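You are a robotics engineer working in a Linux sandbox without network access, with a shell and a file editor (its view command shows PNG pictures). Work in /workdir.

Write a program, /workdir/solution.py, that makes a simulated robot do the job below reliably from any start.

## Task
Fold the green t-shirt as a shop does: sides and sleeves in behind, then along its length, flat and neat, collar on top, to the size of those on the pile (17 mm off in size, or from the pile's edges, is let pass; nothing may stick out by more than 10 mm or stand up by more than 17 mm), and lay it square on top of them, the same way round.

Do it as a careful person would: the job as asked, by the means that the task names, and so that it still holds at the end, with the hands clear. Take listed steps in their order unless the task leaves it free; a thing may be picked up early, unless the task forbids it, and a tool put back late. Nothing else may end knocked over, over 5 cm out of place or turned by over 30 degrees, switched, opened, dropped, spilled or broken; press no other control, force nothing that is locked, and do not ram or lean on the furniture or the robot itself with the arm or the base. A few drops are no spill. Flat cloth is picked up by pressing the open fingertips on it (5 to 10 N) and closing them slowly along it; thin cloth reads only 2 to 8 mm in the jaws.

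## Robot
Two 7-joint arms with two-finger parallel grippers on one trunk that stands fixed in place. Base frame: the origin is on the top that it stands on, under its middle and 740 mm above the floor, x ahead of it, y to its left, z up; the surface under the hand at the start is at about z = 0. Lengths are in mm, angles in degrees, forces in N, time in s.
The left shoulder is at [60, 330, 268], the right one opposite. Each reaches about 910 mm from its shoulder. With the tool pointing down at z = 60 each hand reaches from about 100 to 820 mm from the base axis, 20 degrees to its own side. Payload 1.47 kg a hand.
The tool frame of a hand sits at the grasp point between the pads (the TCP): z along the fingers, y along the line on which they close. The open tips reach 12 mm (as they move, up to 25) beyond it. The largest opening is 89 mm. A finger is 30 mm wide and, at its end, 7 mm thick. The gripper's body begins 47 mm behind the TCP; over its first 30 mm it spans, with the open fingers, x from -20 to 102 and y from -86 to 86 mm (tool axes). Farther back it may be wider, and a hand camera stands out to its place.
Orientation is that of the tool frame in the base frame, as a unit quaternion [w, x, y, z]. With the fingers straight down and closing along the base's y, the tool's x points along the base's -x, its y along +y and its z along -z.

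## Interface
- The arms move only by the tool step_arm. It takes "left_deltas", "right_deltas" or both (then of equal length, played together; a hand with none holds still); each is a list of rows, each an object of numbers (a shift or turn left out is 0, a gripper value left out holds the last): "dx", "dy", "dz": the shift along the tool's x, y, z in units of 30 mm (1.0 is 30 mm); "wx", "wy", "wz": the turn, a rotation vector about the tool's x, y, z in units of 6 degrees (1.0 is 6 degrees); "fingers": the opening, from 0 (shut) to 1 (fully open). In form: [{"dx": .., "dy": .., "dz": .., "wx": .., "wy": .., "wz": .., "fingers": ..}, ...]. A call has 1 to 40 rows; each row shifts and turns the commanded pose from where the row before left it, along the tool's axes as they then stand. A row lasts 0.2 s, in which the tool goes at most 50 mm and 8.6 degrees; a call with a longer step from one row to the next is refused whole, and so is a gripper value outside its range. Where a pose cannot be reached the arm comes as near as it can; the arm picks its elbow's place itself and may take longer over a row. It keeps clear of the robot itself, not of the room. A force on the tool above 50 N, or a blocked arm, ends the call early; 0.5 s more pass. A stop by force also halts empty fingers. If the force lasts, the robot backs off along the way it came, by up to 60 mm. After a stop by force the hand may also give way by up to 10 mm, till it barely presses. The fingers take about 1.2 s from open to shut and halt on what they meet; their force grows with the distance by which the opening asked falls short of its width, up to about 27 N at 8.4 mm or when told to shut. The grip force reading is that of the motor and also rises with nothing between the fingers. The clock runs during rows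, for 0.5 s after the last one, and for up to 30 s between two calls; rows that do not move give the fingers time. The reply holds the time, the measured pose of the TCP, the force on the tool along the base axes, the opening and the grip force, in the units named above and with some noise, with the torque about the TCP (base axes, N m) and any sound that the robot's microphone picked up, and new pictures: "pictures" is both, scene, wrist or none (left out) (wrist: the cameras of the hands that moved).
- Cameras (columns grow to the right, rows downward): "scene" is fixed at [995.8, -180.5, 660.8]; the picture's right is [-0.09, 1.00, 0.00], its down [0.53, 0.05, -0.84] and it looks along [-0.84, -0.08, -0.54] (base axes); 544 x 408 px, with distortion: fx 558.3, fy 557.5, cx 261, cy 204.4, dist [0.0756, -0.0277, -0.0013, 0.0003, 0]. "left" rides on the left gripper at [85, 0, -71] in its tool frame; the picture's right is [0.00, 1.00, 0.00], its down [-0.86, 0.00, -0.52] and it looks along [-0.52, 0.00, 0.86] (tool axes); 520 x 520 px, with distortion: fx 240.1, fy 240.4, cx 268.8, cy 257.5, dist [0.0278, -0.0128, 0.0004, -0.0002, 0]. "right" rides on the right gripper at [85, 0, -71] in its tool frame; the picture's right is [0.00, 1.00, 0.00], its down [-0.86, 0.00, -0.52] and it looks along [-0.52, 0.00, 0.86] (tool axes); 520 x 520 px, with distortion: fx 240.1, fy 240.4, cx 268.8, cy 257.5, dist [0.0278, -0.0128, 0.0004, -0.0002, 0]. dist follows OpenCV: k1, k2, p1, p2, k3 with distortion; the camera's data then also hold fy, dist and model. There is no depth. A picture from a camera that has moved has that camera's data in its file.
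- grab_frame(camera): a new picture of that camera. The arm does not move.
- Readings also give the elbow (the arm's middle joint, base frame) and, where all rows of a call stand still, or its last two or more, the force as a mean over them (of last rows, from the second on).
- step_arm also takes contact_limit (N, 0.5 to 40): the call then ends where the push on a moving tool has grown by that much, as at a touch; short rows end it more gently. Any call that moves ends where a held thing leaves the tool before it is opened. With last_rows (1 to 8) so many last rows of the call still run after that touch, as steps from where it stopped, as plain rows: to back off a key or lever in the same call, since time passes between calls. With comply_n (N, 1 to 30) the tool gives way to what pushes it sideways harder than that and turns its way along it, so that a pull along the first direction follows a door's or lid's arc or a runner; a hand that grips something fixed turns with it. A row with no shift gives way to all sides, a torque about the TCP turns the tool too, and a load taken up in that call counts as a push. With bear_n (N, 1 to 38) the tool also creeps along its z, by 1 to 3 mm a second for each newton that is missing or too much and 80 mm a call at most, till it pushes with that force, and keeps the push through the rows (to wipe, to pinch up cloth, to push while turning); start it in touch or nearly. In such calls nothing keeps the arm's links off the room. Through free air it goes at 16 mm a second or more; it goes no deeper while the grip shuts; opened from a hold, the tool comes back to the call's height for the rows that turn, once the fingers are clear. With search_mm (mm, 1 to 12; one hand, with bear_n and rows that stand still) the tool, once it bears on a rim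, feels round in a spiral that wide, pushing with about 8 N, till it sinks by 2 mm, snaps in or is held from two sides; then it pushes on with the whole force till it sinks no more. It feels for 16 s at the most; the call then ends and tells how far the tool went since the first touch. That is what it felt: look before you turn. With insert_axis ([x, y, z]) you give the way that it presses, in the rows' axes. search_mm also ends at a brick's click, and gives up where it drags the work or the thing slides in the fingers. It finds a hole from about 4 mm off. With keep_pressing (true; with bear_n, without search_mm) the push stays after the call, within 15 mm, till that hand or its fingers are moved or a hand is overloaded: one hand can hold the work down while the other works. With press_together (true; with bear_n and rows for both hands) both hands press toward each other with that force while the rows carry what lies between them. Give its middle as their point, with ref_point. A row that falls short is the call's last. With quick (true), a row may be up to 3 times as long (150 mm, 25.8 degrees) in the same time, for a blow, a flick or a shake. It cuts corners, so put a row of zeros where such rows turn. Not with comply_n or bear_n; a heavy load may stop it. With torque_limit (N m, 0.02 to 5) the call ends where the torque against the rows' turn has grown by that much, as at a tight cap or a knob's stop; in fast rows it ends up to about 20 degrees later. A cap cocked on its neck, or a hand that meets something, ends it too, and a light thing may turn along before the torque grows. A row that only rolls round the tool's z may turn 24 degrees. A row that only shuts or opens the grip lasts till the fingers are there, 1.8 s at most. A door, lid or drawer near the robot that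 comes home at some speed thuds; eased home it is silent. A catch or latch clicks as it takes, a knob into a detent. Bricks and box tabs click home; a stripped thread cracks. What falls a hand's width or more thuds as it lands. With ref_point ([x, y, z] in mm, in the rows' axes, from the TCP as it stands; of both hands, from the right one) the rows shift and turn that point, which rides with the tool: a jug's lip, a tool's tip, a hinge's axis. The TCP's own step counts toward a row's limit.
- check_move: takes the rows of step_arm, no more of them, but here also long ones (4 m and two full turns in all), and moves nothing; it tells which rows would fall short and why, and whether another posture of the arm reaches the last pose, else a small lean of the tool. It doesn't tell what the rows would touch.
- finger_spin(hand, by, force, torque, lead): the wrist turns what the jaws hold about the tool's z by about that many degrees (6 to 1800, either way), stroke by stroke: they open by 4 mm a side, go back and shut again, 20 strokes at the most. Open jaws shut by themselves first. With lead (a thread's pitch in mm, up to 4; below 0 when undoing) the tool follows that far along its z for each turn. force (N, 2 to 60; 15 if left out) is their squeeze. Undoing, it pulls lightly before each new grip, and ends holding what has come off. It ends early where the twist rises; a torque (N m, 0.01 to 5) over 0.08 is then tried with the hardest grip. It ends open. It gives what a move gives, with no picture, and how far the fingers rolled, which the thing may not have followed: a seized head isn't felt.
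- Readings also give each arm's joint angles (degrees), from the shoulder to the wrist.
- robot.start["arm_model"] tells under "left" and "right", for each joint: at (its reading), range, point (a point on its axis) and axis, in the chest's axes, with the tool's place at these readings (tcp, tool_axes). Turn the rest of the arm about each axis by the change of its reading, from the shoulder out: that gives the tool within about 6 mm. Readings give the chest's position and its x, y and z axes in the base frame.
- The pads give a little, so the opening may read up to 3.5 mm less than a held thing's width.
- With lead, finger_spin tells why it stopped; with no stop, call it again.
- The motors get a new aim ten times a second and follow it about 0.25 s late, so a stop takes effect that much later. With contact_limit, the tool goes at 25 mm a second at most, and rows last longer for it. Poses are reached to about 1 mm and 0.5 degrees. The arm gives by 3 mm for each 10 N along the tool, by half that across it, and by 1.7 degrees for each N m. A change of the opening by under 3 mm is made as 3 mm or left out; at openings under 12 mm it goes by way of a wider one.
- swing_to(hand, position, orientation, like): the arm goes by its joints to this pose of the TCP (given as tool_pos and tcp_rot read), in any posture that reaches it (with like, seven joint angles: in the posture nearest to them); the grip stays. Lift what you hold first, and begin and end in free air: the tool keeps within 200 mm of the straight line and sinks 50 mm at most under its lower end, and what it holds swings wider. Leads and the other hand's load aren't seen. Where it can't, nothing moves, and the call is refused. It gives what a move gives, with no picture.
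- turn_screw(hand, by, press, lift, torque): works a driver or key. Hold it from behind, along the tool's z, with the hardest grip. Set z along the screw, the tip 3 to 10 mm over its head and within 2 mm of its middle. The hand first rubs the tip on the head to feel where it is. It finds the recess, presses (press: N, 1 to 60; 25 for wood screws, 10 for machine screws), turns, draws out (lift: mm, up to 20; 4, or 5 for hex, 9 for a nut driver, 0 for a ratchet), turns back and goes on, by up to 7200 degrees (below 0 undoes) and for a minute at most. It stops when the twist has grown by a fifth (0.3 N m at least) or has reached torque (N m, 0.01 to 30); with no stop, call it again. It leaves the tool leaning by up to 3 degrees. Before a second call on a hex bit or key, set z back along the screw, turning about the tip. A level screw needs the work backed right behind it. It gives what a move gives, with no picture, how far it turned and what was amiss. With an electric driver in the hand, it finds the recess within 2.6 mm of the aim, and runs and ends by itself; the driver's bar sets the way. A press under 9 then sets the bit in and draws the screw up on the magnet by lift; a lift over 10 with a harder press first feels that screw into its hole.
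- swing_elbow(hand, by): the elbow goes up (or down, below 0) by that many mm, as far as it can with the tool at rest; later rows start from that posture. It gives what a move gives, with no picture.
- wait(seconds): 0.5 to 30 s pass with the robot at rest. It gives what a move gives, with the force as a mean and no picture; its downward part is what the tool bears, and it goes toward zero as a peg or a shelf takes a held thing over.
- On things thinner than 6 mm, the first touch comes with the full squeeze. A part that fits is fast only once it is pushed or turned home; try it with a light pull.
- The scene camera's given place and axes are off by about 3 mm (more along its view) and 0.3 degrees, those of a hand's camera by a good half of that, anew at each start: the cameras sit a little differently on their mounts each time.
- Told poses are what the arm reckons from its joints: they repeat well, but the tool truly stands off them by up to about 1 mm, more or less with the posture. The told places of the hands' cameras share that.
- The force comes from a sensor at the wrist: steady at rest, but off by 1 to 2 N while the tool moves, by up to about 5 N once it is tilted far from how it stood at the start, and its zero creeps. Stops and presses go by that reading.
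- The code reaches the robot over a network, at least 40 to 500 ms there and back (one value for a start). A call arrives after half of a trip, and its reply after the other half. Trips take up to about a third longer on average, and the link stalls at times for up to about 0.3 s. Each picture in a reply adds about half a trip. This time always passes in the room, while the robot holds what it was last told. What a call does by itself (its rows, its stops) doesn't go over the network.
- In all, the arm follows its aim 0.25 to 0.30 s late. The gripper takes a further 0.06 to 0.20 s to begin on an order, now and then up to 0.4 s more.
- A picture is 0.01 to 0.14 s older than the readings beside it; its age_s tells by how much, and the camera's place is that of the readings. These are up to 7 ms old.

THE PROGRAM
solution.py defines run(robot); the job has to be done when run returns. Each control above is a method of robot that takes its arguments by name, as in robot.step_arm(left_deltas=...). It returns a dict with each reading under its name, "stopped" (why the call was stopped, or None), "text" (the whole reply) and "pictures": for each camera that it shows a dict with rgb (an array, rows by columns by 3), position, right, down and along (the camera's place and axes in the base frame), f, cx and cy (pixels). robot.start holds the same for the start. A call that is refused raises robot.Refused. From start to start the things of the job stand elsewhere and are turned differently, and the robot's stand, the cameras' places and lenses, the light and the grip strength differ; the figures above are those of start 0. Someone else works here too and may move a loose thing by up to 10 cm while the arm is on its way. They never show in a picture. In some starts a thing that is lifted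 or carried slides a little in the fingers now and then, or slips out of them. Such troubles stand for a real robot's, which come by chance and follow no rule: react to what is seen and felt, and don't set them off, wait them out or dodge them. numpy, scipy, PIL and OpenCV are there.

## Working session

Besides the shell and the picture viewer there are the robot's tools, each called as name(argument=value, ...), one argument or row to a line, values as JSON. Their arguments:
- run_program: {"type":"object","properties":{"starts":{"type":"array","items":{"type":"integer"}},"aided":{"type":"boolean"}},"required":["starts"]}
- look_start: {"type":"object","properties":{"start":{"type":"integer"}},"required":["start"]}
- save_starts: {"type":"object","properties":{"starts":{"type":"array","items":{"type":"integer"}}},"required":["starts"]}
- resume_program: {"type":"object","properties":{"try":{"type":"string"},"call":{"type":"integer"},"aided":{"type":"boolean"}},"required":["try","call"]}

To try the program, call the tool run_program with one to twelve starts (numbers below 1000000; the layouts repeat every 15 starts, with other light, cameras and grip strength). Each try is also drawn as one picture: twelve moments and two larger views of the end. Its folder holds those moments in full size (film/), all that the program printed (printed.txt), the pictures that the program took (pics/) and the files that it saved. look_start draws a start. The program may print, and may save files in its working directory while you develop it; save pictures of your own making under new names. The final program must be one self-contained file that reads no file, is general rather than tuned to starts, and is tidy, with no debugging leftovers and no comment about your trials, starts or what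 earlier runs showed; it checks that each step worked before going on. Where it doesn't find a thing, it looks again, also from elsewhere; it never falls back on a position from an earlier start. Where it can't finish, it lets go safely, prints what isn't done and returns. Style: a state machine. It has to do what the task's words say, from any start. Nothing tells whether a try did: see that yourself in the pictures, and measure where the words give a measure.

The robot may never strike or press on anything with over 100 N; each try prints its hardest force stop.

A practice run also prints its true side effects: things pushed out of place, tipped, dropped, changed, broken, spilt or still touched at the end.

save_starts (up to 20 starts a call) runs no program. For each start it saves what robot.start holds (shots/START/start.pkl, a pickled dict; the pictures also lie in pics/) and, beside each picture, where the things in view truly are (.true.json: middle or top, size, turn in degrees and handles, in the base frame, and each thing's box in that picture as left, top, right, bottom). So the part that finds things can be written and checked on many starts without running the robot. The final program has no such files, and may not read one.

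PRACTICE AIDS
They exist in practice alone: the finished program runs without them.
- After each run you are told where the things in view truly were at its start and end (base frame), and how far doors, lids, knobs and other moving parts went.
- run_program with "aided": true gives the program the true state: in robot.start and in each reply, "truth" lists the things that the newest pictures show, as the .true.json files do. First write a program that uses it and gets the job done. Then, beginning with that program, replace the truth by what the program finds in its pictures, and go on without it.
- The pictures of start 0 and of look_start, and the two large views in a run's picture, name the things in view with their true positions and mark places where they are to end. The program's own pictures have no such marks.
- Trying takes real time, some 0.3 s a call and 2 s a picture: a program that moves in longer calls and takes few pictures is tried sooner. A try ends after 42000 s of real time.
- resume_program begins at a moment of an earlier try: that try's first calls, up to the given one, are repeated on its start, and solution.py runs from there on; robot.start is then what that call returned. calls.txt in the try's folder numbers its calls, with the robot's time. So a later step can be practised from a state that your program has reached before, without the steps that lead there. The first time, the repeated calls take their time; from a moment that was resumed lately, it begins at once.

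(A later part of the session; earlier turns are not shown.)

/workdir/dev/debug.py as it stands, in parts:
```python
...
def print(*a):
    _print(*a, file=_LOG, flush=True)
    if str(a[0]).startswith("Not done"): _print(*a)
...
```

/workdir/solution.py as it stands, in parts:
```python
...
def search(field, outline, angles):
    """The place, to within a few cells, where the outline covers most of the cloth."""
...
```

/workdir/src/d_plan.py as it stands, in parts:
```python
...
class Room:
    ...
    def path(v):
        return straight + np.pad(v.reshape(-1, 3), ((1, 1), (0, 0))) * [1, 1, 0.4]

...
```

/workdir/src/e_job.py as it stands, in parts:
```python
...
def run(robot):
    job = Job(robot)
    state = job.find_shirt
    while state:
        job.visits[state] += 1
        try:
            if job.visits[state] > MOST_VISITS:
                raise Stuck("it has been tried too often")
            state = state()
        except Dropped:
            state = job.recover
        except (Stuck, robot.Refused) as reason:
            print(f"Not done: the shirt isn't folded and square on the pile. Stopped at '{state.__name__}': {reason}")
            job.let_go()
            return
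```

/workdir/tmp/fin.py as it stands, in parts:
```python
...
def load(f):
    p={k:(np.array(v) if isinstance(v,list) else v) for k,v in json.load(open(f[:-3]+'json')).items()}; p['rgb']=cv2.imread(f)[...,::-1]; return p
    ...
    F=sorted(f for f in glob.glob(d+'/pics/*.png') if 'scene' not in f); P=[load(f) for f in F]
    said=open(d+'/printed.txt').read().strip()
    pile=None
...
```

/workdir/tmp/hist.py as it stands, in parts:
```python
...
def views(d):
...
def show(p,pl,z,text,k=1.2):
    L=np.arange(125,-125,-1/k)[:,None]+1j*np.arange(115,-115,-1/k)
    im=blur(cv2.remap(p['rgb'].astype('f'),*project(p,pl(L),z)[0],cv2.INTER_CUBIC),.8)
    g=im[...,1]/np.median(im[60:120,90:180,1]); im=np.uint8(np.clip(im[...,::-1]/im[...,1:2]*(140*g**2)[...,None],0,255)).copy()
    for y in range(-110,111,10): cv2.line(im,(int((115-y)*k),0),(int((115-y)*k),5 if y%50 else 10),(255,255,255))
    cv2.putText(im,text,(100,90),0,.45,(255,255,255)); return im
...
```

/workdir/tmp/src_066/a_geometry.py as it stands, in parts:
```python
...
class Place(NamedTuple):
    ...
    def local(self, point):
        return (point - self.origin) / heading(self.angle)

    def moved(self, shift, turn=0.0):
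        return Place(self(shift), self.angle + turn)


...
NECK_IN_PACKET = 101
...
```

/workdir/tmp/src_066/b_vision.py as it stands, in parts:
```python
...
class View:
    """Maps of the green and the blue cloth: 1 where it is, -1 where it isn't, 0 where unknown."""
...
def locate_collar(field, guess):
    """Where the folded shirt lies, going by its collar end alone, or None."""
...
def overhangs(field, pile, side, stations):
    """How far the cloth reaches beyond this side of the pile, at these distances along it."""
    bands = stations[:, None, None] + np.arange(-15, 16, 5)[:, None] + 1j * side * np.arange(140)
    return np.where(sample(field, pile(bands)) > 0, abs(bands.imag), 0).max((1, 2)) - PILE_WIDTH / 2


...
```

run_program(
  starts=[2011,2012,2013,2014,2015,2016,2018,2019,2020,2021,2022,2024],
)

```text
start 2011: the program crashed; ended at 196 s after 127 calls; force stops 0; side effects: wt tee is still touched; picture: runs/069_start2011/film.png
truly, at the start (base frame, mm): green t-shirt middle [266.0, 61.0, 2.0], its own corners (two of the hem, then the upper outer ends) [[60.0, -136.0, 2.0], [387.0, -197.0, 2.0], [535.0, 127.0, 3.0], [39.0, 220.0, 3.0]], the middle of its top edge [303.0, 260.0, 2.0], 100% lying open
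truly, at the end (base frame, mm): green t-shirt middle [210.0, 610.0, 50.0], its own corners (two of the hem, then the upper outer ends) [[218.0, 633.0, 2.0], [226.0, 625.0, 1.0], [226.0, 681.0, 14.0], [266.0, 569.0, 20.0]], the middle of its top edge [299.0, 656.0, 2.0], 20% lying open; folded blue t-shirt middle [65.0, 541.0, 31.0], turned -67.0 degrees; folded yellow t-shirt middle [77.0, 537.0, 10.0], turned -69.0 degrees
Traceback (most recent call last):
  File "solution.py", line 1019, in run
    state = state()
  File "solution.py", line 956, in lay
    way = lay_way(hand, self.shirt, self.length, self.pile, opening, -STEER_GAIN * self.collar_drift())
                                                                      ^^^^^^^^^^
NameError: name 'STEER_GAIN' is not defined. Did you mean: 'STEER_ALONG'?

start 2012: the program crashed; ended at 226 s after 126 calls; force stops 0; side effects: wt tee is still touched; picture: runs/069_start2012/film.png
truly, at the start (base frame, mm): green t-shirt middle [276.0, 42.0, 2.0], its own corners (two of the hem, then the upper outer ends) [[36.0, -112.0, 2.0], [346.0, -235.0, 2.0], [553.0, 55.0, 3.0], [84.0, 241.0, 3.0]], the middle of its top edge [351.0, 230.0, 2.0], 100% lying open; folded blue t-shirt middle [177.0, 552.0, 31.0], turned -61.0 degrees; folded yellow t-shirt middle [189.0, 547.0, 10.0], turned -63.0 degrees
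truly, at the end (base frame, mm): green t-shirt middle [314.0, 625.0, 53.0], its own corners (two of the hem, then the upper outer ends) [[322.0, 643.0, 4.0], [329.0, 633.0, 1.0], [312.0, 700.0, 17.0], [372.0, 580.0, 21.0]], the middle of its top edge [401.0, 671.0, 2.0], 19% lying open; folded blue t-shirt middle [177.0, 552.0, 31.0], turned -61.0 degrees; folded yellow t-shirt middle [189.0, 547.0, 10.0], turned -63.0 degrees
Traceback (most recent call last):
  File "solution.py", line 1019, in run
    state = state()
  File "solution.py", line 956, in lay
    way = lay_way(hand, self.shirt, self.length, self.pile, opening, -STEER_GAIN * self.collar_drift())
                                                                      ^^^^^^^^^^
NameError: name 'STEER_GAIN' is not defined. Did you mean: 'STEER_ALONG'?

start 2013: the program crashed; ended at 207 s after 106 calls; force stops 0; side effects: wt tee is still touched; picture: runs/069_start2013/film.png
truly, at the start (base frame, mm): green t-shirt middle [285.0, -150.0, 2.0], its own corners (two of the hem, then the upper outer ends) [[227.0, 130.0, 2.0], [2.0, -115.0, 2.0], [198.0, -413.0, 3.0], [540.0, -42.0, 3.0]], the middle of its top edge [434.0, -287.0, 2.0], 100% lying open; folded blue t-shirt middle [612.0, -398.0, 31.0], turned 129.0 degrees; folded yellow t-shirt middle [595.0, -395.0, 10.0], turned 126.0 degrees
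truly, at the end (base frame, mm): green t-shirt middle [496.0, -496.0, 53.0], its own corners (two of the hem, then the upper outer ends) [[481.0, -510.0, 1.0], [474.0, -509.0, 5.0], [522.0, -569.0, 32.0], [438.0, -472.0, 20.0]], the middle of its top edge [432.0, -565.0, 2.0], 18% lying open; folded blue t-shirt middle [612.0, -398.0, 31.0], turned 129.0 degrees; folded yellow t-shirt middle [595.0, -395.0, 10.0], turned 126.0 degrees
Traceback (most recent call last):
  File "solution.py", line 1019, in run
    state = state()
  File "solution.py", line 956, in lay
    way = lay_way(hand, self.shirt, self.length, self.pile, opening, -STEER_GAIN * self.collar_drift())
                                                                      ^^^^^^^^^^
NameError: name 'STEER_GAIN' is not defined. Did you mean: 'STEER_ALONG'?

start 2014: the program crashed; ended at 228 s after 132 calls; force stops 0; side effects: wt tee is still touched; picture: runs/069_start2014/film.png
truly, at the start (base frame, mm): green t-shirt middle [271.0, -152.0, 2.0], its own corners (two of the hem, then the upper outer ends) [[193.0, 122.0, 2.0], [-14.0, -138.0, 2.0], [203.0, -421.0, 3.0], [517.0, -26.0, 3.0]], the middle of its top edge [429.0, -279.0, 2.0], 100% lying open
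truly, at the end (base frame, mm): green t-shirt middle [606.0, -583.0, 57.0], its own corners (two of the hem, then the upper outer ends) [[608.0, -654.0, 2.0], [582.0, -614.0, 2.0], [649.0, -642.0, 30.0], [553.0, -587.0, 26.0]], the middle of its top edge [558.0, -665.0, 2.0], 20% lying open; folded blue t-shirt middle [689.0, -433.0, 31.0], turned 150.0 degrees; folded yellow t-shirt middle [680.0, -443.0, 10.0], turned 147.0 degrees
Traceback (most recent call last):
  File "solution.py", line 1019, in run
    state = state()
  File "solution.py", line 956, in lay
    way = lay_way(hand, self.shirt, self.length, self.pile, opening, -STEER_GAIN * self.collar_drift())
                                                                      ^^^^^^^^^^
NameError: name 'STEER_GAIN' is not defined. Did you mean: 'STEER_ALONG'?

start 2015: the program crashed; ended at 210 s after 129 calls; force stops 0; side effects: wt tee is still touched; picture: runs/069_start2015/film.png
truly, at the start (base frame, mm): green t-shirt middle [308.0, 81.0, 2.0], its own corners (two of the hem, then the upper outer ends) [[149.0, -155.0, 2.0], [481.0, -145.0, 2.0], [556.0, 204.0, 3.0], [52.0, 188.0, 3.0]], the middle of its top edge [301.0, 284.0, 2.0], 100% lying open
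truly, at the end (base frame, mm): green t-shirt middle [353.0, 527.0, 51.0], its own corners (two of the hem, then the upper outer ends) [[380.0, 539.0, 1.0], [375.0, 522.0, 1.0], [378.0, 589.0, 19.0], [398.0, 481.0, 20.0]], the middle of its top edge [451.0, 545.0, 2.0], 20% lying open; folded blue t-shirt middle [194.0, 510.0, 31.0], turned -87.0 degrees; folded yellow t-shirt middle [207.0, 505.0, 10.0], turned -89.0 degrees
Traceback (most recent call last):
  File "solution.py", line 1019, in run
    state = state()
  File "solution.py", line 956, in lay
    way = lay_way(hand, self.shirt, self.length, self.pile, opening, -STEER_GAIN * self.collar_drift())
                                                                      ^^^^^^^^^^
NameError: name 'STEER_GAIN' is not defined. Did you mean: 'STEER_ALONG'?

start 2016: the program crashed; ended at 175 s after 111 calls; force stops 0; side effects: wt tee is still touched; picture: runs/069_start2016/film.png
truly, at the start (base frame, mm): green t-shirt middle [265.0, 71.0, 2.0], its own corners (two of the hem, then the upper outer ends) [[100.0, -162.0, 2.0], [433.0, -159.0, 2.0], [516.0, 187.0, 3.0], [12.0, 184.0, 3.0]], the middle of its top edge [264.0, 274.0, 2.0], 100% lying open; folded blue t-shirt middle [235.0, 562.0, 31.0], turned -108.0 degrees; folded yellow t-shirt middle [241.0, 553.0, 10.0], turned -110.0 degrees
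truly, at the end (base frame, mm): green t-shirt middle [383.0, 516.0, 54.0], its own corners (two of the hem, then the upper outer ends) [[406.0, 529.0, 2.0], [395.0, 515.0, 2.0], [433.0, 558.0, 15.0], [396.0, 450.0, 26.0]], the middle of its top edge [476.0, 484.0, 2.0], 19% lying open; folded blue t-shirt middle [235.0, 562.0, 31.0], turned -108.0 degrees; folded yellow t-shirt middle [241.0, 553.0, 10.0], turned -110.0 degrees
Traceback (most recent call last):
  File "solution.py", line 1019, in run
    state = state()
  File "solution.py", line 956, in lay
    way = lay_way(hand, self.shirt, self.length, self.pile, opening, -STEER_GAIN * self.collar_drift())
                                                                      ^^^^^^^^^^
NameError: name 'STEER_GAIN' is not defined. Did you mean: 'STEER_ALONG'?

start 2018: the program crashed; ended at 206 s after 109 calls; force stops 0; side effects: wt tee is still touched; picture: runs/069_start2018/film.png
truly, at the start (base frame, mm): green t-shirt middle [315.0, -214.0, 2.0], its own corners (two of the hem, then the upper outer ends) [[152.0, -449.0, 2.0], [485.0, -444.0, 3.0], [565.0, -96.0, 2.0], [61.0, -104.0, 3.0]], the middle of its top edge [312.0, -12.0, 2.0], 100% lying open; folded blue t-shirt middle [220.0, 115.0, 32.0], turned -119.0 degrees; folded yellow t-shirt middle [223.0, 108.0, 11.0], turned -122.0 degrees
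truly, at the end (base frame, mm): green t-shirt middle [363.0, 41.0, 52.0], its own corners (two of the hem, then the upper outer ends) [[380.0, 36.0, 6.0], [386.0, 37.0, 1.0], [423.0, 85.0, 16.0], [363.0, -33.0, 22.0]], the middle of its top edge [457.0, 8.0, 2.0], 20% lying open; folded blue t-shirt middle [220.0, 115.0, 31.0], turned -119.0 degrees; folded yellow t-shirt middle [223.0, 108.0, 10.0], turned -122.0 degrees
Traceback (most recent call last):
  File "solution.py", line 1019, in run
    state = state()
  File "solution.py", line 956, in lay
    way = lay_way(hand, self.shirt, self.length, self.pile, opening, -STEER_GAIN * self.collar_drift())
                                                                      ^^^^^^^^^^
NameError: name 'STEER_GAIN' is not defined. Did you mean: 'STEER_ALONG'?

start 2019: the program crashed; ended at 167 s after 105 calls; force stops 0; side effects: wt tee is still touched; picture: runs/069_start2019/film.png
truly, at the start (base frame, mm): green t-shirt middle [297.0, 95.0, 2.0], its own corners (two of the hem, then the upper outer ends) [[194.0, -171.0, 2.0], [516.0, -87.0, 2.0], [511.0, 270.0, 3.0], [25.0, 139.0, 1.0]], the middle of its top edge [245.0, 291.0, 2.0], 100% lying open; folded blue t-shirt middle [215.0, 567.0, 31.0], turned -99.0 degrees; folded yellow t-shirt middle [223.0, 552.0, 10.0], turned -102.0 degrees
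truly, at the end (base frame, mm): green t-shirt middle [373.0, 544.0, 51.0], its own corners (two of the hem, then the upper outer ends) [[402.0, 551.0, 1.0], [387.0, 542.0, 1.0], [419.0, 598.0, 18.0], [397.0, 481.0, 20.0]], the middle of its top edge [475.0, 526.0, 2.0], 20% lying open; folded blue t-shirt middle [215.0, 567.0, 31.0], turned -99.0 degrees; folded yellow t-shirt middle [223.0, 552.0, 10.0], turned -102.0 degrees
Traceback (most recent call last):
  File "solution.py", line 1019, in run
    state = state()
  File "solution.py", line 956, in lay
    way = lay_way(hand, self.shirt, self.length, self.pile, opening, -STEER_GAIN * self.collar_drift())
                                                                      ^^^^^^^^^^
NameError: name 'STEER_GAIN' is not defined. Did you mean: 'STEER_ALONG'?

start 2020: the program crashed; ended at 197 s after 122 calls; force stops 0; side effects: wt tee is still touched; picture: runs/069_start2020/film.png
truly, at the start (base frame, mm): green t-shirt middle [315.0, 102.0, 2.0], its own corners (two of the hem, then the upper outer ends) [[159.0, -137.0, 2.0], [492.0, -121.0, 2.0], [561.0, 228.0, 3.0], [57.0, 205.0, 3.0]], the middle of its top edge [305.0, 305.0, 2.0], 100% lying open; folded blue t-shirt middle [241.0, 507.0, 31.0], turned -66.0 degrees; folded yellow t-shirt middle [254.0, 503.0, 10.0], turned -69.0 degrees
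truly, at the end (base frame, mm): green t-shirt middle [382.0, 570.0, 53.0], its own corners (two of the hem, then the upper outer ends) [[394.0, 594.0, 1.0], [399.0, 578.0, 1.0], [389.0, 636.0, 17.0], [426.0, 528.0, 27.0]], the middle of its top edge [474.0, 605.0, 2.0], 19% lying open; folded blue t-shirt middle [241.0, 507.0, 31.0], turned -66.0 degrees; folded yellow t-shirt middle [254.0, 503.0, 10.0], turned -69.0 degrees
Traceback (most recent call last):
  File "solution.py", line 1019, in run
    state = state()
  File "solution.py", line 956, in lay
    way = lay_way(hand, self.shirt, self.length, self.pile, opening, -STEER_GAIN * self.collar_drift())
                                                                      ^^^^^^^^^^
NameError: name 'STEER_GAIN' is not defined. Did you mean: 'STEER_ALONG'?

start 2021: the program crashed; ended at 260 s after 132 calls; force stops 0; side effects: wt tee is still touched; picture: runs/069_start2021/film.png
truly, at the start (base frame, mm): green t-shirt middle [267.0, 66.0, 2.0], its own corners (two of the hem, then the upper outer ends) [[78.0, -147.0, 2.0], [409.0, -181.0, 2.0], [529.0, 155.0, 3.0], [27.0, 206.0, 3.0]], the middle of its top edge [287.0, 268.0, 2.0], 100% lying open; folded blue t-shirt middle [106.0, 528.0, 31.0], turned -109.0 degrees; folded yellow t-shirt middle [112.0, 519.0, 10.0], turned -112.0 degrees
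truly, at the end (base frame, mm): green t-shirt middle [256.0, 471.0, 51.0], its own corners (two of the hem, then the upper outer ends) [[264.0, 486.0, 6.0], [264.0, 479.0, 1.0], [314.0, 516.0, 14.0], [264.0, 401.0, 14.0]], the middle of its top edge [352.0, 431.0, 2.0], 19% lying open; folded blue t-shirt middle [106.0, 528.0, 31.0], turned -109.0 degrees; folded yellow t-shirt middle [112.0, 519.0, 10.0], turned -112.0 degrees
Traceback (most recent call last):
  File "solution.py", line 1019, in run
    state = state()
  File "solution.py", line 956, in lay
    way = lay_way(hand, self.shirt, self.length, self.pile, opening, -STEER_GAIN * self.collar_drift())
                                                                      ^^^^^^^^^^
NameError: name 'STEER_GAIN' is not defined. Did you mean: 'STEER_ALONG'?

start 2022: the program crashed; ended at 151 s after 102 calls; force stops 0; side effects: wt tee is still touched; picture: runs/069_start2022/film.png
truly, at the start (base frame, mm): green t-shirt middle [282.0, -143.0, 2.0], its own corners (two of the hem, then the upper outer ends) [[223.0, 136.0, 2.0], [-1.0, -110.0, 2.0], [197.0, -406.0, 3.0], [536.0, -33.0, 3.0]], the middle of its top edge [432.0, -279.0, 2.0], 100% lying open; folded blue t-shirt middle [579.0, -417.0, 31.0], turned 122.0 degrees; folded yellow t-shirt middle [565.0, -414.0, 10.0], turned 119.0 degrees
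truly, at the end (base frame, mm): green t-shirt middle [455.0, -500.0, 53.0], its own corners (two of the hem, then the upper outer ends) [[440.0, -511.0, 2.0], [425.0, -504.0, 1.0], [468.0, -571.0, 24.0], [396.0, -466.0, 23.0]], the middle of its top edge [375.0, -556.0, 2.0], 18% lying open; folded blue t-shirt middle [579.0, -417.0, 31.0], turned 122.0 degrees; folded yellow t-shirt middle [565.0, -414.0, 10.0], turned 119.0 degrees
Traceback (most recent call last):
  File "solution.py", line 1019, in run
    state = state()
  File "solution.py", line 956, in lay
    way = lay_way(hand, self.shirt, self.length, self.pile, opening, -STEER_GAIN * self.collar_drift())
                                                                      ^^^^^^^^^^
NameError: name 'STEER_GAIN' is not defined. Did you mean: 'STEER_ALONG'?

start 2024: the program crashed; ended at 248 s after 132 calls; force stops 0; side effects: wt tee is still touched; picture: runs/069_start2024/film.png
truly, at the start (base frame, mm): green t-shirt middle [310.0, 92.0, 2.0], its own corners (two of the hem, then the upper outer ends) [[195.0, -169.0, 2.0], [520.0, -100.0, 2.0], [533.0, 256.0, 3.0], [39.0, 152.0, 3.0]], the middle of its top edge [268.0, 290.0, 2.0], 100% lying open; folded blue t-shirt middle [116.0, 560.0, 31.0], turned -100.0 degrees; folded yellow t-shirt middle [124.0, 546.0, 10.0], turned -103.0 degrees
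truly, at the end (base frame, mm): green t-shirt middle [275.0, 536.0, 49.0], its own corners (two of the hem, then the upper outer ends) [[293.0, 560.0, 1.0], [291.0, 533.0, 1.0], [322.0, 585.0, 12.0], [299.0, 467.0, 26.0]], the middle of its top edge [382.0, 523.0, 2.0], 21% lying open; folded blue t-shirt middle [116.0, 560.0, 31.0], turned -100.0 degrees; folded yellow t-shirt middle [124.0, 546.0, 10.0], turned -103.0 degrees
Traceback (most recent call last):
  File "solution.py", line 1019, in run
    state = state()
  File "solution.py", line 956, in lay
    way = lay_way(hand, self.shirt, self.length, self.pile, opening, -STEER_GAIN * self.collar_drift())
                                                                      ^^^^^^^^^^
NameError: name 'STEER_GAIN' is not defined. Did you mean: 'STEER_ALONG'?
```

```bash
cd /workdir; python3 tmp/fin.py $(ls runs | tail -1 | cut -c1-3)
```

```text
2011 size 0x0 (off -229,-189) fold -114 collar -114 left -94 right -94 turn +0.0 top -42 up nan Traceback (most recent call last):
  File "<frozen runpy>", line 203, in _run_module_as_main
  File "<frozen runpy>", line 88, in _run_code
  File "solution.py", line 1019, in run
    state = state()
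  File "solution.py", line 956, in lay
    way = lay_way(hand, self.shirt, self.length, self.pile, opening, -STEER_GAIN * self.collar_drift())
                                                                      ^^^^^^^^^^
NameError: name 'STEER_GAIN' is not defined. Did you mean: 'STEER_ALONG'?
2012 size 0x0 (off -229,-189) fold -114 collar -114 left -94 right -94 turn +0.0 top -42 up nan Traceback (most recent call last):
  File "<frozen runpy>", line 203, in _run_module_as_main
  File "<frozen runpy>", line 88, in _run_code
  File "solution.py", line 1019, in run
    state = state()
  File "solution.py", line 956, in lay
    way = lay_way(hand, self.shirt, self.length, self.pile, opening, -STEER_GAIN * self.collar_drift())
                                                                      ^^^^^^^^^^
NameError: name 'STEER_GAIN' is not defined. Did you mean: 'STEER_ALONG'?
2013 size 0x0 (off -229,-189) fold -114 collar -114 left -94 right -94 turn +0.0 top -42 up nan Traceback (most recent call last):
  File "<frozen runpy>", line 203, in _run_module_as_main
  File "<frozen runpy>", line 88, in _run_code
  File "solution.py", line 1019, in run
    state = state()
  File "solution.py", line 956, in lay
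    way = lay_way(hand, self.shirt, self.length, self.pile, opening, -STEER_GAIN * self.collar_drift())
                                                                      ^^^^^^^^^^
NameError: name 'STEER_GAIN' is not defined. Did you mean: 'STEER_ALONG'?
2014 size 43x154 (off -186,-35) fold -272 collar +86 left -14 right -21 turn +0.0 top -42 up nan Traceback (most recent call last):
  File "<frozen runpy>", line 203, in _run_module_as_main
  File "<frozen runpy>", line 88, in _run_code
  File "solution.py", line 1019, in run
    state = state()
  File "solution.py", line 956, in lay
    way = lay_way(hand, self.shirt, self.length, self.pile, opening, -STEER_GAIN * self.collar_drift())
                                                                      ^^^^^^^^^^
NameError: name 'STEER_GAIN' is not defined. Did you mean: 'STEER_ALONG'?
2015 size 0x0 (off -229,-189) fold -114 collar -114 left -94 right -94 turn +0.0 top -42 up nan Traceback (most recent call last):
  File "<frozen runpy>", line 203, in _run_module_as_main
  File "<frozen runpy>", line 88, in _run_code
  File "solution.py", line 1019, in run
    state = state()
  File "solution.py", line 956, in lay
    way = lay_way(hand, self.shirt, self.length, self.pile, opening, -STEER_GAIN * self.collar_drift())
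                                                                      ^^^^^^^^^^
NameError: name 'STEER_GAIN' is not defined. Did you mean: 'STEER_ALONG'?
2016 size 0x0 (off -229,-189) fold -114 collar -114 left -94 right -94 turn +0.0 top -42 up nan Traceback (most recent call last):
  File "<frozen runpy>", line 203, in _run_module_as_main
  File "<frozen runpy>", line 88, in _run_code
  File "solution.py", line 1019, in run
    state = state()
  File "solution.py", line 956, in lay
    way = lay_way(hand, self.shirt, self.length, self.pile, opening, -STEER_GAIN * self.collar_drift())
                                                                      ^^^^^^^^^^
NameError: name 'STEER_GAIN' is not defined. Did you mean: 'STEER_ALONG'?
2018 size 0x0 (off -229,-189) fold -114 collar -114 left -94 right -94 turn +0.0 top -42 up nan Traceback (most recent call last):
  File "<frozen runpy>", line 203, in _run_module_as_main
  File "<frozen runpy>", line 88, in _run_code
  File "solution.py", line 1019, in run
    state = state()
  File "solution.py", line 956, in lay
    way = lay_way(hand, self.shirt, self.length, self.pile, opening, -STEER_GAIN * self.collar_drift())
                                                                      ^^^^^^^^^^
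NameError: name 'STEER_GAIN' is not defined. Did you mean: 'STEER_ALONG'?
2019 size 0x0 (off -229,-189) fold -114 collar -114 left -94 right -94 turn +0.0 top -42 up nan Traceback (most recent call last):
  File "<frozen runpy>", line 203, in _run_module_as_main
  File "<frozen runpy>", line 88, in _run_code
  File "solution.py", line 1019, in run
    state = state()
  File "solution.py", line 956, in lay
    way = lay_way(hand, self.shirt, self.length, self.pile, opening, -STEER_GAIN * self.collar_drift())
                                                                      ^^^^^^^^^^
NameError: name 'STEER_GAIN' is not defined. Did you mean: 'STEER_ALONG'?
2020 size 0x0 (off -229,-189) fold -114 collar -114 left -94 right -94 turn +0.0 top -42 up nan Traceback (most recent call last):
  File "<frozen runpy>", line 203, in _run_module_as_main
  File "<frozen runpy>", line 88, in _run_code
  File "solution.py", line 1019, in run
    state = state()
  File "solution.py", line 956, in lay
    way = lay_way(hand, self.shirt, self.length, self.pile, opening, -STEER_GAIN * self.collar_drift())
                                                                      ^^^^^^^^^^
NameError: name 'STEER_GAIN' is not defined. Did you mean: 'STEER_ALONG'?
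2021 size 0x0 (off -229,-189) fold -114 collar -114 left -94 right -94 turn +0.0 top -42 up nan Traceback (most recent call last):
  File "<frozen runpy>", line 203, in _run_module_as_main
  File "<frozen runpy>", line 88, in _run_code
  File "solution.py", line 1019, in run
    state = state()
  File "solution.py", line 956, in lay
    way = lay_way(hand, self.shirt, self.length, self.pile, opening, -STEER_GAIN * self.collar_drift())
                                                                      ^^^^^^^^^^
NameError: name 'STEER_GAIN' is not defined. Did you mean: 'STEER_ALONG'?
2022 size 0x0 (off -229,-189) fold -114 collar -114 left -94 right -94 turn +0.0 top -42 up nan Traceback (most recent call last):
  File "<frozen runpy>", line 203, in _run_module_as_main
  File "<frozen runpy>", line 88, in _run_code
  File "solution.py", line 1019, in run
    state = state()
  File "solution.py", line 956, in lay
    way = lay_way(hand, self.shirt, self.length, self.pile, opening, -STEER_GAIN * self.collar_drift())
                                                                      ^^^^^^^^^^
NameError: name 'STEER_GAIN' is not defined. Did you mean: 'STEER_ALONG'?
2024 size 0x0 (off -229,-189) fold -114 collar -114 left -94 right -94 turn +0.0 top -42 up nan Traceback (most recent call last):
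  File "<frozen runpy>", line 203, in _run_module_as_main
  File "<frozen runpy>", line 88, in _run_code
  File "solution.py", line 1019, in run
    state = state()
  File "solution.py", line 956, in lay
    way = lay_way(hand, self.shirt, self.length, self.pile, opening, -STEER_GAIN * self.collar_drift())
                                                                      ^^^^^^^^^^
NameError: name 'STEER_GAIN' is not defined. Did you mean: 'STEER_ALONG'?
numpy/_core/fromnumeric.py:3860: RuntimeWarning: Mean of empty slice.
  return _methods._mean(a, axis=axis, dtype=dtype,
numpy/_core/_methods.py:144: RuntimeWarning: invalid value encountered in scalar divide
  ret = ret.dtype.type(ret / rcount)
/workdir/tmp/fin.py:22: RuntimeWarning: invalid value encountered in divide
  im=blur(im,.7); k=im[...,1]/np.median(im[60:120,60:180,1]); im=np.uint8(np.clip(im[...,::-1]/im[...,1:2]*(130*k**1.8)[...,None],0,255)).copy(); [cv2.drawMarker(im,(x,y),(0,255,255),0,14) for x in(26,214) for y in(21,249)]; cv2.putText(im,d[14:],(3,12),0,.45,(255,255,255)); out.append(im)
/workdir/tmp/fin.py:22: RuntimeWarning: invalid value encountered in cast
  im=blur(im,.7); k=im[...,1]/np.median(im[60:120,60:180,1]); im=np.uint8(np.clip(im[...,::-1]/im[...,1:2]*(130*k**1.8)[...,None],0,255)).copy(); [cv2.drawMarker(im,(x,y),(0,255,255),0,14) for x in(26,214) for y in(21,249)]; cv2.putText(im,d[14:],(3,12),0,.45,(255,255,255)); out.append(im)
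/workdir/tmp/fin.py:22: RuntimeWarning: invalid value encountered in power
  im=blur(im,.7); k=im[...,1]/np.median(im[60:120,60:180,1]); im=np.uint8(np.clip(im[...,::-1]/im[...,1:2]*(130*k**1.8)[...,None],0,255)).copy(); [cv2.drawMarker(im,(x,y),(0,255,255),0,14) for x in(26,214) for y in(21,249)]; cv2.putText(im,d[14:],(3,12),0,.45,(255,255,255)); out.append(im)
```

View /workdir/tmp/a.png

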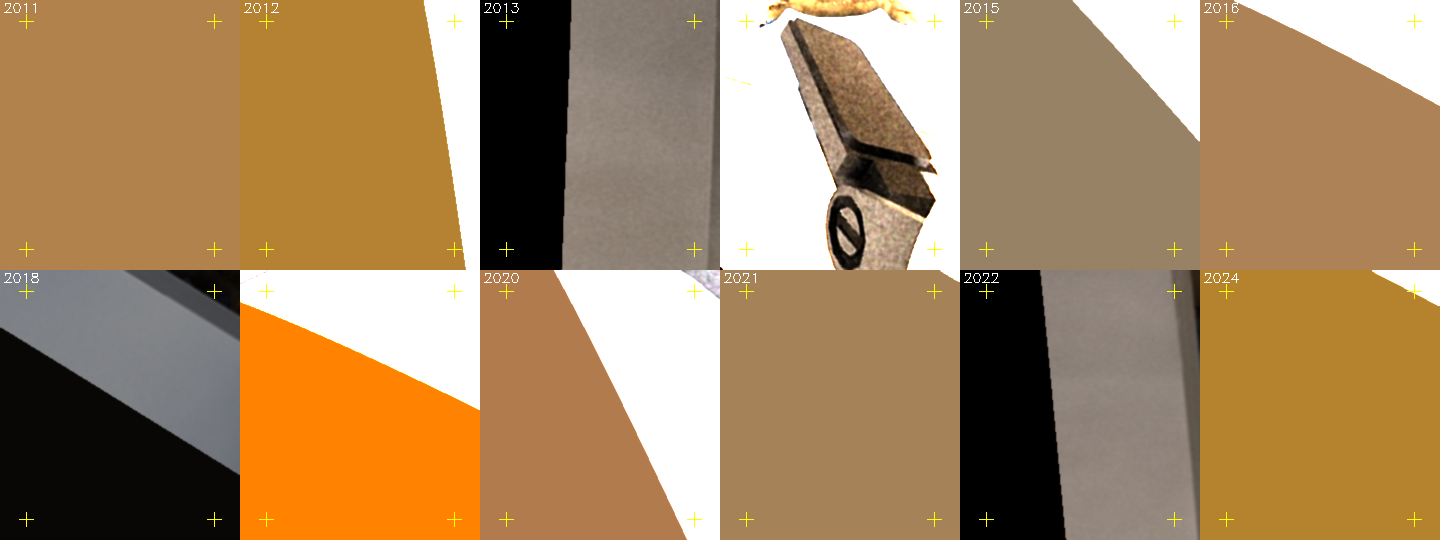

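```bash
cd /workdir && sed -i 's/-STEER_GAIN \* self.collar_drift()/self.collar_drift()/; s/except (Stuck, robot.Refused) as reason:/except Exception as reason:/' src/e_job.py && cat >> dev/build.py <<'E'
import dis,builtins,types
src=''.join(open(f).read() for f in sorted(glob.glob('src/?_*.py'))); G={}; top=compile(src,'s','exec'); exec(top,G)
def names(c):
    for i in dis.get_instructions(c):
        if i.opname=='LOAD_GLOBAL': yield i.argval
    for k in c.co_consts:
        if isinstance(k,types.CodeType): yield from names(k)
import re
bad={n for n in names(top) if n not in G and not hasattr(builtins,n)}
bad|={a for a in re.findall(r'\b(?:self|arms|job)\.(\w+)',src) if not re.search(rf'def {a}\(|self\.{a}\b[^\n(]* = |    {a}: ',src)}
print('undefined:',bad,'unused:',[n for n in G if n[0]!='_' and n!='run' and len(re.findall(rf'\b{n}\b',src))<2]); assert not bad
E
sed -i "s/.read().strip()/.read().strip()[-160:]/" tmp/fin.py; python3 dev/build.py final && cp solution.py tmp/final_3.py
```

```text
undefined: set() unused: []
```

run_program(
  starts=[3009],
)

```text
start 3009: the program ran to its end; ended at 267 s after 178 calls; force stops 0; side effects: none; picture: runs/070_start3009/film.png
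truly, at the start (base frame, mm): green t-shirt middle [297.0, 95.0, 2.0], its own corners (two of the hem, then the upper outer ends) [[194.0, -171.0, 2.0], [516.0, -87.0, 2.0], [511.0, 270.0, 3.0], [25.0, 139.0, 1.0]], the middle of its top edge [245.0, 291.0, 2.0], 100% lying open; folded blue t-shirt middle [215.0, 567.0, 31.0], turned -99.0 degrees; folded yellow t-shirt middle [223.0, 552.0, 10.0], turned -102.0 degrees
truly, at the end (base frame, mm): green t-shirt middle [207.0, 569.0, 53.0], its own corners (two of the hem, then the upper outer ends) [[296.0, 564.0, 52.0], [296.0, 556.0, 57.0], [261.0, 631.0, 54.0], [237.0, 504.0, 54.0]], the middle of its top edge [317.0, 554.0, 43.0], 26% lying open; folded blue t-shirt middle [215.0, 568.0, 31.0], turned -99.0 degrees; folded yellow t-shirt middle [223.0, 552.0, 10.0], turned -102.0 degrees
```

```bash
cd /workdir; python3 tmp/fin.py $(ls runs | tail -1 | cut -c1-3) 2>/dev/null
```

```text
3009 size 231x179 (off +2,-10) fold -0 collar +2 left -4 right -6 turn +0.0 top 28 up 9 
```

```bash
cd /workdir && cmp solution.py tmp/final_3.py && echo same; ls runs | tail -1
```

```text
same
070_start3009
```

run_program(
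  starts=[3001,3002,3003,3004,3005,3008,3010,3011,3012,3014],
)

```text
start 3001: the program ran to its end; ended at 546 s after 380 calls; force stops 0; side effects: none; picture: runs/071_start3001/film.png
truly, at the start (base frame, mm): green t-shirt middle [266.0, 61.0, 2.0], its own corners (two of the hem, then the upper outer ends) [[60.0, -136.0, 2.0], [387.0, -197.0, 2.0], [535.0, 127.0, 3.0], [39.0, 220.0, 3.0]], the middle of its top edge [303.0, 260.0, 2.0], 100% lying open
truly, at the end (base frame, mm): green t-shirt middle [61.0, 553.0, 52.0], its own corners (two of the hem, then the upper outer ends) [[135.0, 606.0, 55.0], [148.0, 596.0, 52.0], [114.0, 614.0, 51.0], [130.0, 523.0, 56.0]], the middle of its top edge [161.0, 598.0, 48.0], 27% lying open; folded blue t-shirt middle [64.0, 542.0, 31.0], turned -67.0 degrees; folded yellow t-shirt middle [77.0, 537.0, 10.0], turned -69.0 degrees

start 3002: the program ran to its end; ended at 338 s after 229 calls; force stops 0; side effects: none; picture: runs/071_start3002/film.png
truly, at the start (base frame, mm): green t-shirt middle [276.0, 42.0, 2.0], its own corners (two of the hem, then the upper outer ends) [[36.0, -112.0, 2.0], [346.0, -235.0, 2.0], [553.0, 55.0, 3.0], [84.0, 241.0, 3.0]], the middle of its top edge [351.0, 230.0, 2.0], 100% lying open; folded blue t-shirt middle [177.0, 552.0, 31.0], turned -61.0 degrees; folded yellow t-shirt middle [189.0, 547.0, 10.0], turned -63.0 degrees
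truly, at the end (base frame, mm): green t-shirt middle [168.0, 543.0, 53.0], its own corners (two of the hem, then the upper outer ends) [[251.0, 597.0, 51.0], [258.0, 588.0, 52.0], [176.0, 619.0, 52.0], [225.0, 504.0, 54.0]], the middle of its top edge [265.0, 597.0, 50.0], 26% lying open; folded yellow t-shirt middle [189.0, 547.0, 10.0], turned -63.0 degrees

start 3003: the program ran to its end; ended at 274 s after 167 calls; force stops 0; side effects: none; picture: runs/071_start3003/film.png
truly, at the start (base frame, mm): green t-shirt middle [285.0, -150.0, 2.0], its own corners (two of the hem, then the upper outer ends) [[227.0, 130.0, 2.0], [2.0, -115.0, 2.0], [198.0, -413.0, 3.0], [540.0, -42.0, 3.0]], the middle of its top edge [434.0, -287.0, 2.0], 100% lying open; folded blue t-shirt middle [612.0, -398.0, 31.0], turned 129.0 degrees; folded yellow t-shirt middle [595.0, -395.0, 10.0], turned 126.0 degrees
truly, at the end (base frame, mm): green t-shirt middle [620.0, -393.0, 52.0], its own corners (two of the hem, then the upper outer ends) [[564.0, -485.0, 50.0], [547.0, -451.0, 53.0], [631.0, -470.0, 55.0], [548.0, -381.0, 51.0]], the middle of its top edge [531.0, -462.0, 46.0], 27% lying open; folded blue t-shirt middle [613.0, -398.0, 31.0], turned 129.0 degrees; folded yellow t-shirt middle [596.0, -395.0, 10.0], turned 126.0 degrees

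start 3004: the program ran to its end; ended at 231 s after 164 calls; force stops 0; side effects: none; picture: runs/071_start3004/film.png
truly, at the start (base frame, mm): green t-shirt middle [271.0, -152.0, 2.0], its own corners (two of the hem, then the upper outer ends) [[193.0, 122.0, 2.0], [-14.0, -138.0, 2.0], [203.0, -421.0, 3.0], [517.0, -26.0, 3.0]], the middle of its top edge [429.0, -279.0, 2.0], 100% lying open
truly, at the end (base frame, mm): green t-shirt middle [693.0, -425.0, 52.0], its own corners (two of the hem, then the upper outer ends) [[651.0, -515.0, 52.0], [627.0, -509.0, 51.0], [729.0, -485.0, 58.0], [616.0, -437.0, 51.0]], the middle of its top edge [641.0, -519.0, 53.0], 26% lying open; folded blue t-shirt middle [690.0, -433.0, 31.0], turned 149.0 degrees; folded yellow t-shirt middle [680.0, -443.0, 10.0], turned 147.0 degrees

start 3005: the program ran to its end; ended at 265 s after 179 calls; force stops 0; side effects: none; picture: runs/071_start3005/film.png
truly, at the start (base frame, mm): green t-shirt middle [308.0, 81.0, 2.0], its own corners (two of the hem, then the upper outer ends) [[149.0, -155.0, 2.0], [481.0, -145.0, 2.0], [556.0, 204.0, 3.0], [52.0, 188.0, 3.0]], the middle of its top edge [301.0, 284.0, 2.0], 100% lying open; folded blue t-shirt middle [194.0, 510.0, 31.0], turned -87.0 degrees; folded yellow t-shirt middle [207.0, 505.0, 10.0], turned -89.0 degrees
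truly, at the end (base frame, mm): green t-shirt middle [181.0, 507.0, 53.0], its own corners (two of the hem, then the upper outer ends) [[273.0, 524.0, 53.0], [282.0, 511.0, 49.0], [220.0, 587.0, 47.0], [232.0, 445.0, 56.0]], the middle of its top edge [292.0, 516.0, 46.0], 25% lying open; folded blue t-shirt middle [194.0, 511.0, 31.0], turned -87.0 degrees; folded yellow t-shirt middle [207.0, 505.0, 10.0], turned -89.0 degrees

start 3008: the program ran to its end; ended at 293 s after 206 calls; force stops 0; side effects: none; picture: runs/071_start3008/film.png
truly, at the start (base frame, mm): green t-shirt middle [315.0, -214.0, 2.0], its own corners (two of the hem, then the upper outer ends) [[152.0, -449.0, 2.0], [485.0, -444.0, 3.0], [565.0, -96.0, 2.0], [61.0, -104.0, 3.0]], the middle of its top edge [312.0, -12.0, 2.0], 100% lying open; folded blue t-shirt middle [220.0, 115.0, 32.0], turned -119.0 degrees; folded yellow t-shirt middle [223.0, 108.0, 11.0], turned -122.0 degrees
truly, at the end (base frame, mm): green t-shirt middle [216.0, 120.0, 52.0], its own corners (two of the hem, then the upper outer ends) [[305.0, 91.0, 52.0], [299.0, 66.0, 52.0], [288.0, 140.0, 51.0], [230.0, 45.0, 55.0]], the middle of its top edge [314.0, 75.0, 47.0], 27% lying open; folded blue t-shirt middle [220.0, 115.0, 31.0], turned -119.0 degrees; folded yellow t-shirt middle [223.0, 108.0, 10.0], turned -122.0 degrees

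start 3010: the program ran to its end; ended at 297 s after 191 calls; force stops 0; side effects: none; picture: runs/071_start3010/film.png
truly, at the start (base frame, mm): green t-shirt middle [315.0, 102.0, 2.0], its own corners (two of the hem, then the upper outer ends) [[159.0, -137.0, 2.0], [492.0, -121.0, 2.0], [561.0, 228.0, 3.0], [57.0, 205.0, 3.0]], the middle of its top edge [305.0, 305.0, 2.0], 100% lying open; folded blue t-shirt middle [241.0, 507.0, 31.0], turned -66.0 degrees; folded yellow t-shirt middle [254.0, 503.0, 10.0], turned -69.0 degrees
truly, at the end (base frame, mm): green t-shirt middle [242.0, 504.0, 52.0], its own corners (two of the hem, then the upper outer ends) [[329.0, 563.0, 51.0], [340.0, 534.0, 51.0], [263.0, 580.0, 51.0], [306.0, 470.0, 55.0]], the middle of its top edge [337.0, 555.0, 51.0], 26% lying open; folded yellow t-shirt middle [254.0, 503.0, 10.0], turned -69.0 degrees

start 3011: the program ran to its end; ended at 282 s after 202 calls; force stops 0; side effects: none; picture: runs/071_start3011/film.png
truly, at the start (base frame, mm): green t-shirt middle [267.0, 66.0, 2.0], its own corners (two of the hem, then the upper outer ends) [[78.0, -147.0, 2.0], [409.0, -181.0, 2.0], [529.0, 155.0, 3.0], [27.0, 206.0, 3.0]], the middle of its top edge [287.0, 268.0, 2.0], 100% lying open; folded blue t-shirt middle [106.0, 528.0, 31.0], turned -109.0 degrees; folded yellow t-shirt middle [112.0, 519.0, 10.0], turned -112.0 degrees
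truly, at the end (base frame, mm): green t-shirt middle [95.0, 533.0, 53.0], its own corners (two of the hem, then the upper outer ends) [[193.0, 521.0, 53.0], [188.0, 506.0, 54.0], [163.0, 577.0, 51.0], [123.0, 454.0, 56.0]], the middle of its top edge [201.0, 504.0, 49.0], 26% lying open; folded blue t-shirt middle [106.0, 528.0, 31.0], turned -109.0 degrees; folded yellow t-shirt middle [112.0, 519.0, 10.0], turned -112.0 degrees

start 3012: the program ran to its end; ended at 261 s after 193 calls; force stops 0; side effects: none; picture: runs/071_start3012/film.png
truly, at the start (base frame, mm): green t-shirt middle [282.0, -143.0, 2.0], its own corners (two of the hem, then the upper outer ends) [[223.0, 136.0, 2.0], [-1.0, -110.0, 2.0], [197.0, -406.0, 3.0], [536.0, -33.0, 3.0]], the middle of its top edge [432.0, -279.0, 2.0], 100% lying open; folded blue t-shirt middle [579.0, -417.0, 31.0], turned 122.0 degrees; folded yellow t-shirt middle [565.0, -414.0, 10.0], turned 119.0 degrees
truly, at the end (base frame, mm): green t-shirt middle [589.0, -416.0, 52.0], its own corners (two of the hem, then the upper outer ends) [[515.0, -504.0, 51.0], [498.0, -461.0, 52.0], [594.0, -492.0, 58.0], [518.0, -387.0, 51.0]], the middle of its top edge [498.0, -473.0, 51.0], 26% lying open; folded blue t-shirt middle [580.0, -417.0, 31.0], turned 122.0 degrees; folded yellow t-shirt middle [565.0, -414.0, 10.0], turned 119.0 degrees

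start 3014: the program ran to its end; ended at 320 s after 212 calls; force stops 0; side effects: none; picture: runs/071_start3014/film.png
truly, at the start (base frame, mm): green t-shirt middle [310.0, 92.0, 2.0], its own corners (two of the hem, then the upper outer ends) [[195.0, -169.0, 2.0], [520.0, -100.0, 2.0], [533.0, 256.0, 3.0], [39.0, 152.0, 3.0]], the middle of its top edge [268.0, 290.0, 2.0], 100% lying open; folded blue t-shirt middle [116.0, 560.0, 31.0], turned -100.0 degrees; folded yellow t-shirt middle [124.0, 546.0, 10.0], turned -103.0 degrees
truly, at the end (base frame, mm): green t-shirt middle [110.0, 561.0, 52.0], its own corners (two of the hem, then the upper outer ends) [[212.0, 554.0, 53.0], [205.0, 539.0, 54.0], [172.0, 616.0, 51.0], [131.0, 487.0, 55.0]], the middle of its top edge [219.0, 549.0, 53.0], 26% lying open; folded blue t-shirt middle [116.0, 561.0, 31.0], turned -100.0 degrees; folded yellow t-shirt middle [124.0, 546.0, 10.0], turned -103.0 degrees
```

```bash
cd /workdir; python3 tmp/fin.py $(ls runs | tail -1 | cut -c1-3) 2>/dev/null
```

```text
3001 size 229x197 (off +0,+8) fold -8 collar +8 left +8 right +0 turn +0.9 top 38 up 16 
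3002 size 231x184 (off +2,-5) fold +3 collar -1 left -7 right +2 turn +0.0 top 32 up 8 
3003 size 233x185 (off +4,-4) fold +2 collar +2 left -1 right -3 turn +0.0 top 28 up 8 
3004 size 222x189 (off -7,+0) fold -4 collar -3 left +1 right -1 turn +0.0 top 26 up 9 
3005 size 231x177 (off +2,-12) fold +4 collar -2 left -7 right -5 turn +0.0 top 28 up 9 
3008 size 227x193 (off -2,+4) fold -2 collar +0 left +4 right -0 turn +3.3 top 28 up 9 
3010 size 228x187 (off -1,-2) fold -8 collar +7 left -2 right +0 turn +0.0 top 26 up 4 
3011 size 232x186 (off +3,-3) fold +4 collar -1 left -1 right -2 turn +3.5 top 26 up 8 
3012 size 225x188 (off -4,-1) fold -2 collar -2 left +7 right -8 turn +0.0 top 27 up 8 
3014 size 232x184 (off +3,-5) fold -2 collar +6 left -2 right -3 turn +2.6 top 24 up 4 
```

View /workdir/tmp/a.png

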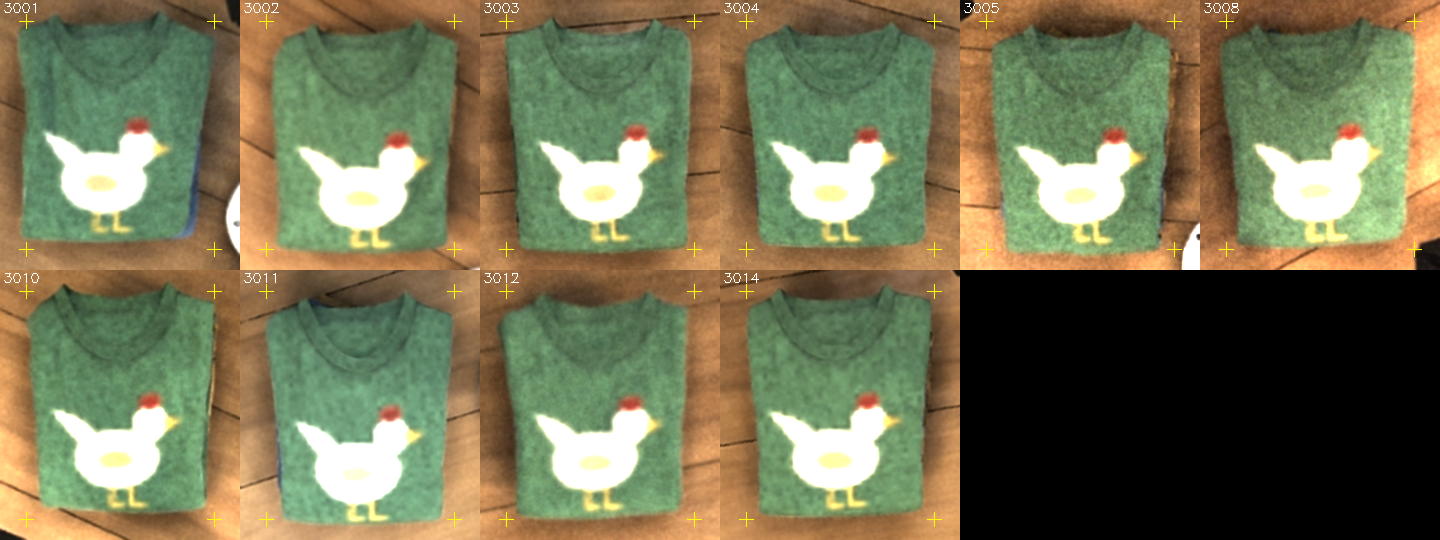

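```bash
cd /workdir && cat > tmp/hist2.py <<'E'
import sys; sys.path.insert(0,'tmp'); from hist import *
rows=[]
for a in sys.argv[1:]:
    d='runs/'+a; V=list(views(d)); low=[v for v in V if v[2]<30]; hi=[v for v in V if v[2]>30]; pile=hi[0][1]
    f=[f for f in sorted(glob.glob(d+'/pics/*.png')) if f.split('/')[-1][:3]<hi[0][0]['n']][-1]; p=load(f)
    c=locate_collar(View([p],5).green,pile.moved(162)); print(a,len(low),'staged',np.round(pile.local(low[-1][1].origin)),'drift',c and np.round(pile.local(c(NECK_IN_PACKET))-262))
    for v in hi[:4]+hi[-1:]: g=View([v[0]],v[2]).green; print(' ',v[0]['n'],*[overhangs(g,pile,s,np.array([80,45,10,-25,-85])).round().astype(int) for s in(1,-1)])
    rows.append(np.hstack([show(*v,v[0]['n'],1.0) for v in [low[-1],(p,pile.moved(215),5)]+hi[:3]+hi[-1:]]))
cv2.imwrite('tmp/a.png',np.vstack(rows))
E
python3 tmp/hist2.py 071_start3001 066_start1006 2>/dev/null; grep grab runs/071_start3001/calls.txt | awk '{printf "%s ", $1}'
```

```text
071_start3001 2 staged (266+3j) drift (13-3j)
  170 [12  8  4  0 -4] [ -2  -4 -12 -16 -26]
  226 [16 12  8  2 -2] [  0  -2 -10 -16 -24]
  250 [12  8  2  0  0] [  0  -2 -10 -14 -24]
  252 [12  8  2  0  0] [  0  -2 -10 -14 -24]
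  419 [6 4 2 2 4] [  0  -4 -12 -18 -26]
066_start1006 2 staged (270-1j) drift (9-21j)
  177 [ -8  -8 -10 -14 -14] [ 0  0 -4 -4 -4]
  231 [ -2  -4  -8 -10 -12] [ 2  0 -4 -6 -4]
  235 [ -2  -4  -8 -10 -12] [ 2  0 -2 -4 -4]
  237 [ -2  -4  -6 -10 -12] [ 2  0 -2 -4 -4]
  352 [ -8  -8 -10 -12 -12] [ 2  2  0 -2 -4]
11 14 24 25 27 28 40 41 43 44 56 57 63 64 85 94 110 117 121 128 141 192 214 216 218 220 244 268 270 272 274 297 320 323 326 328 351 374 376 378 380 
```

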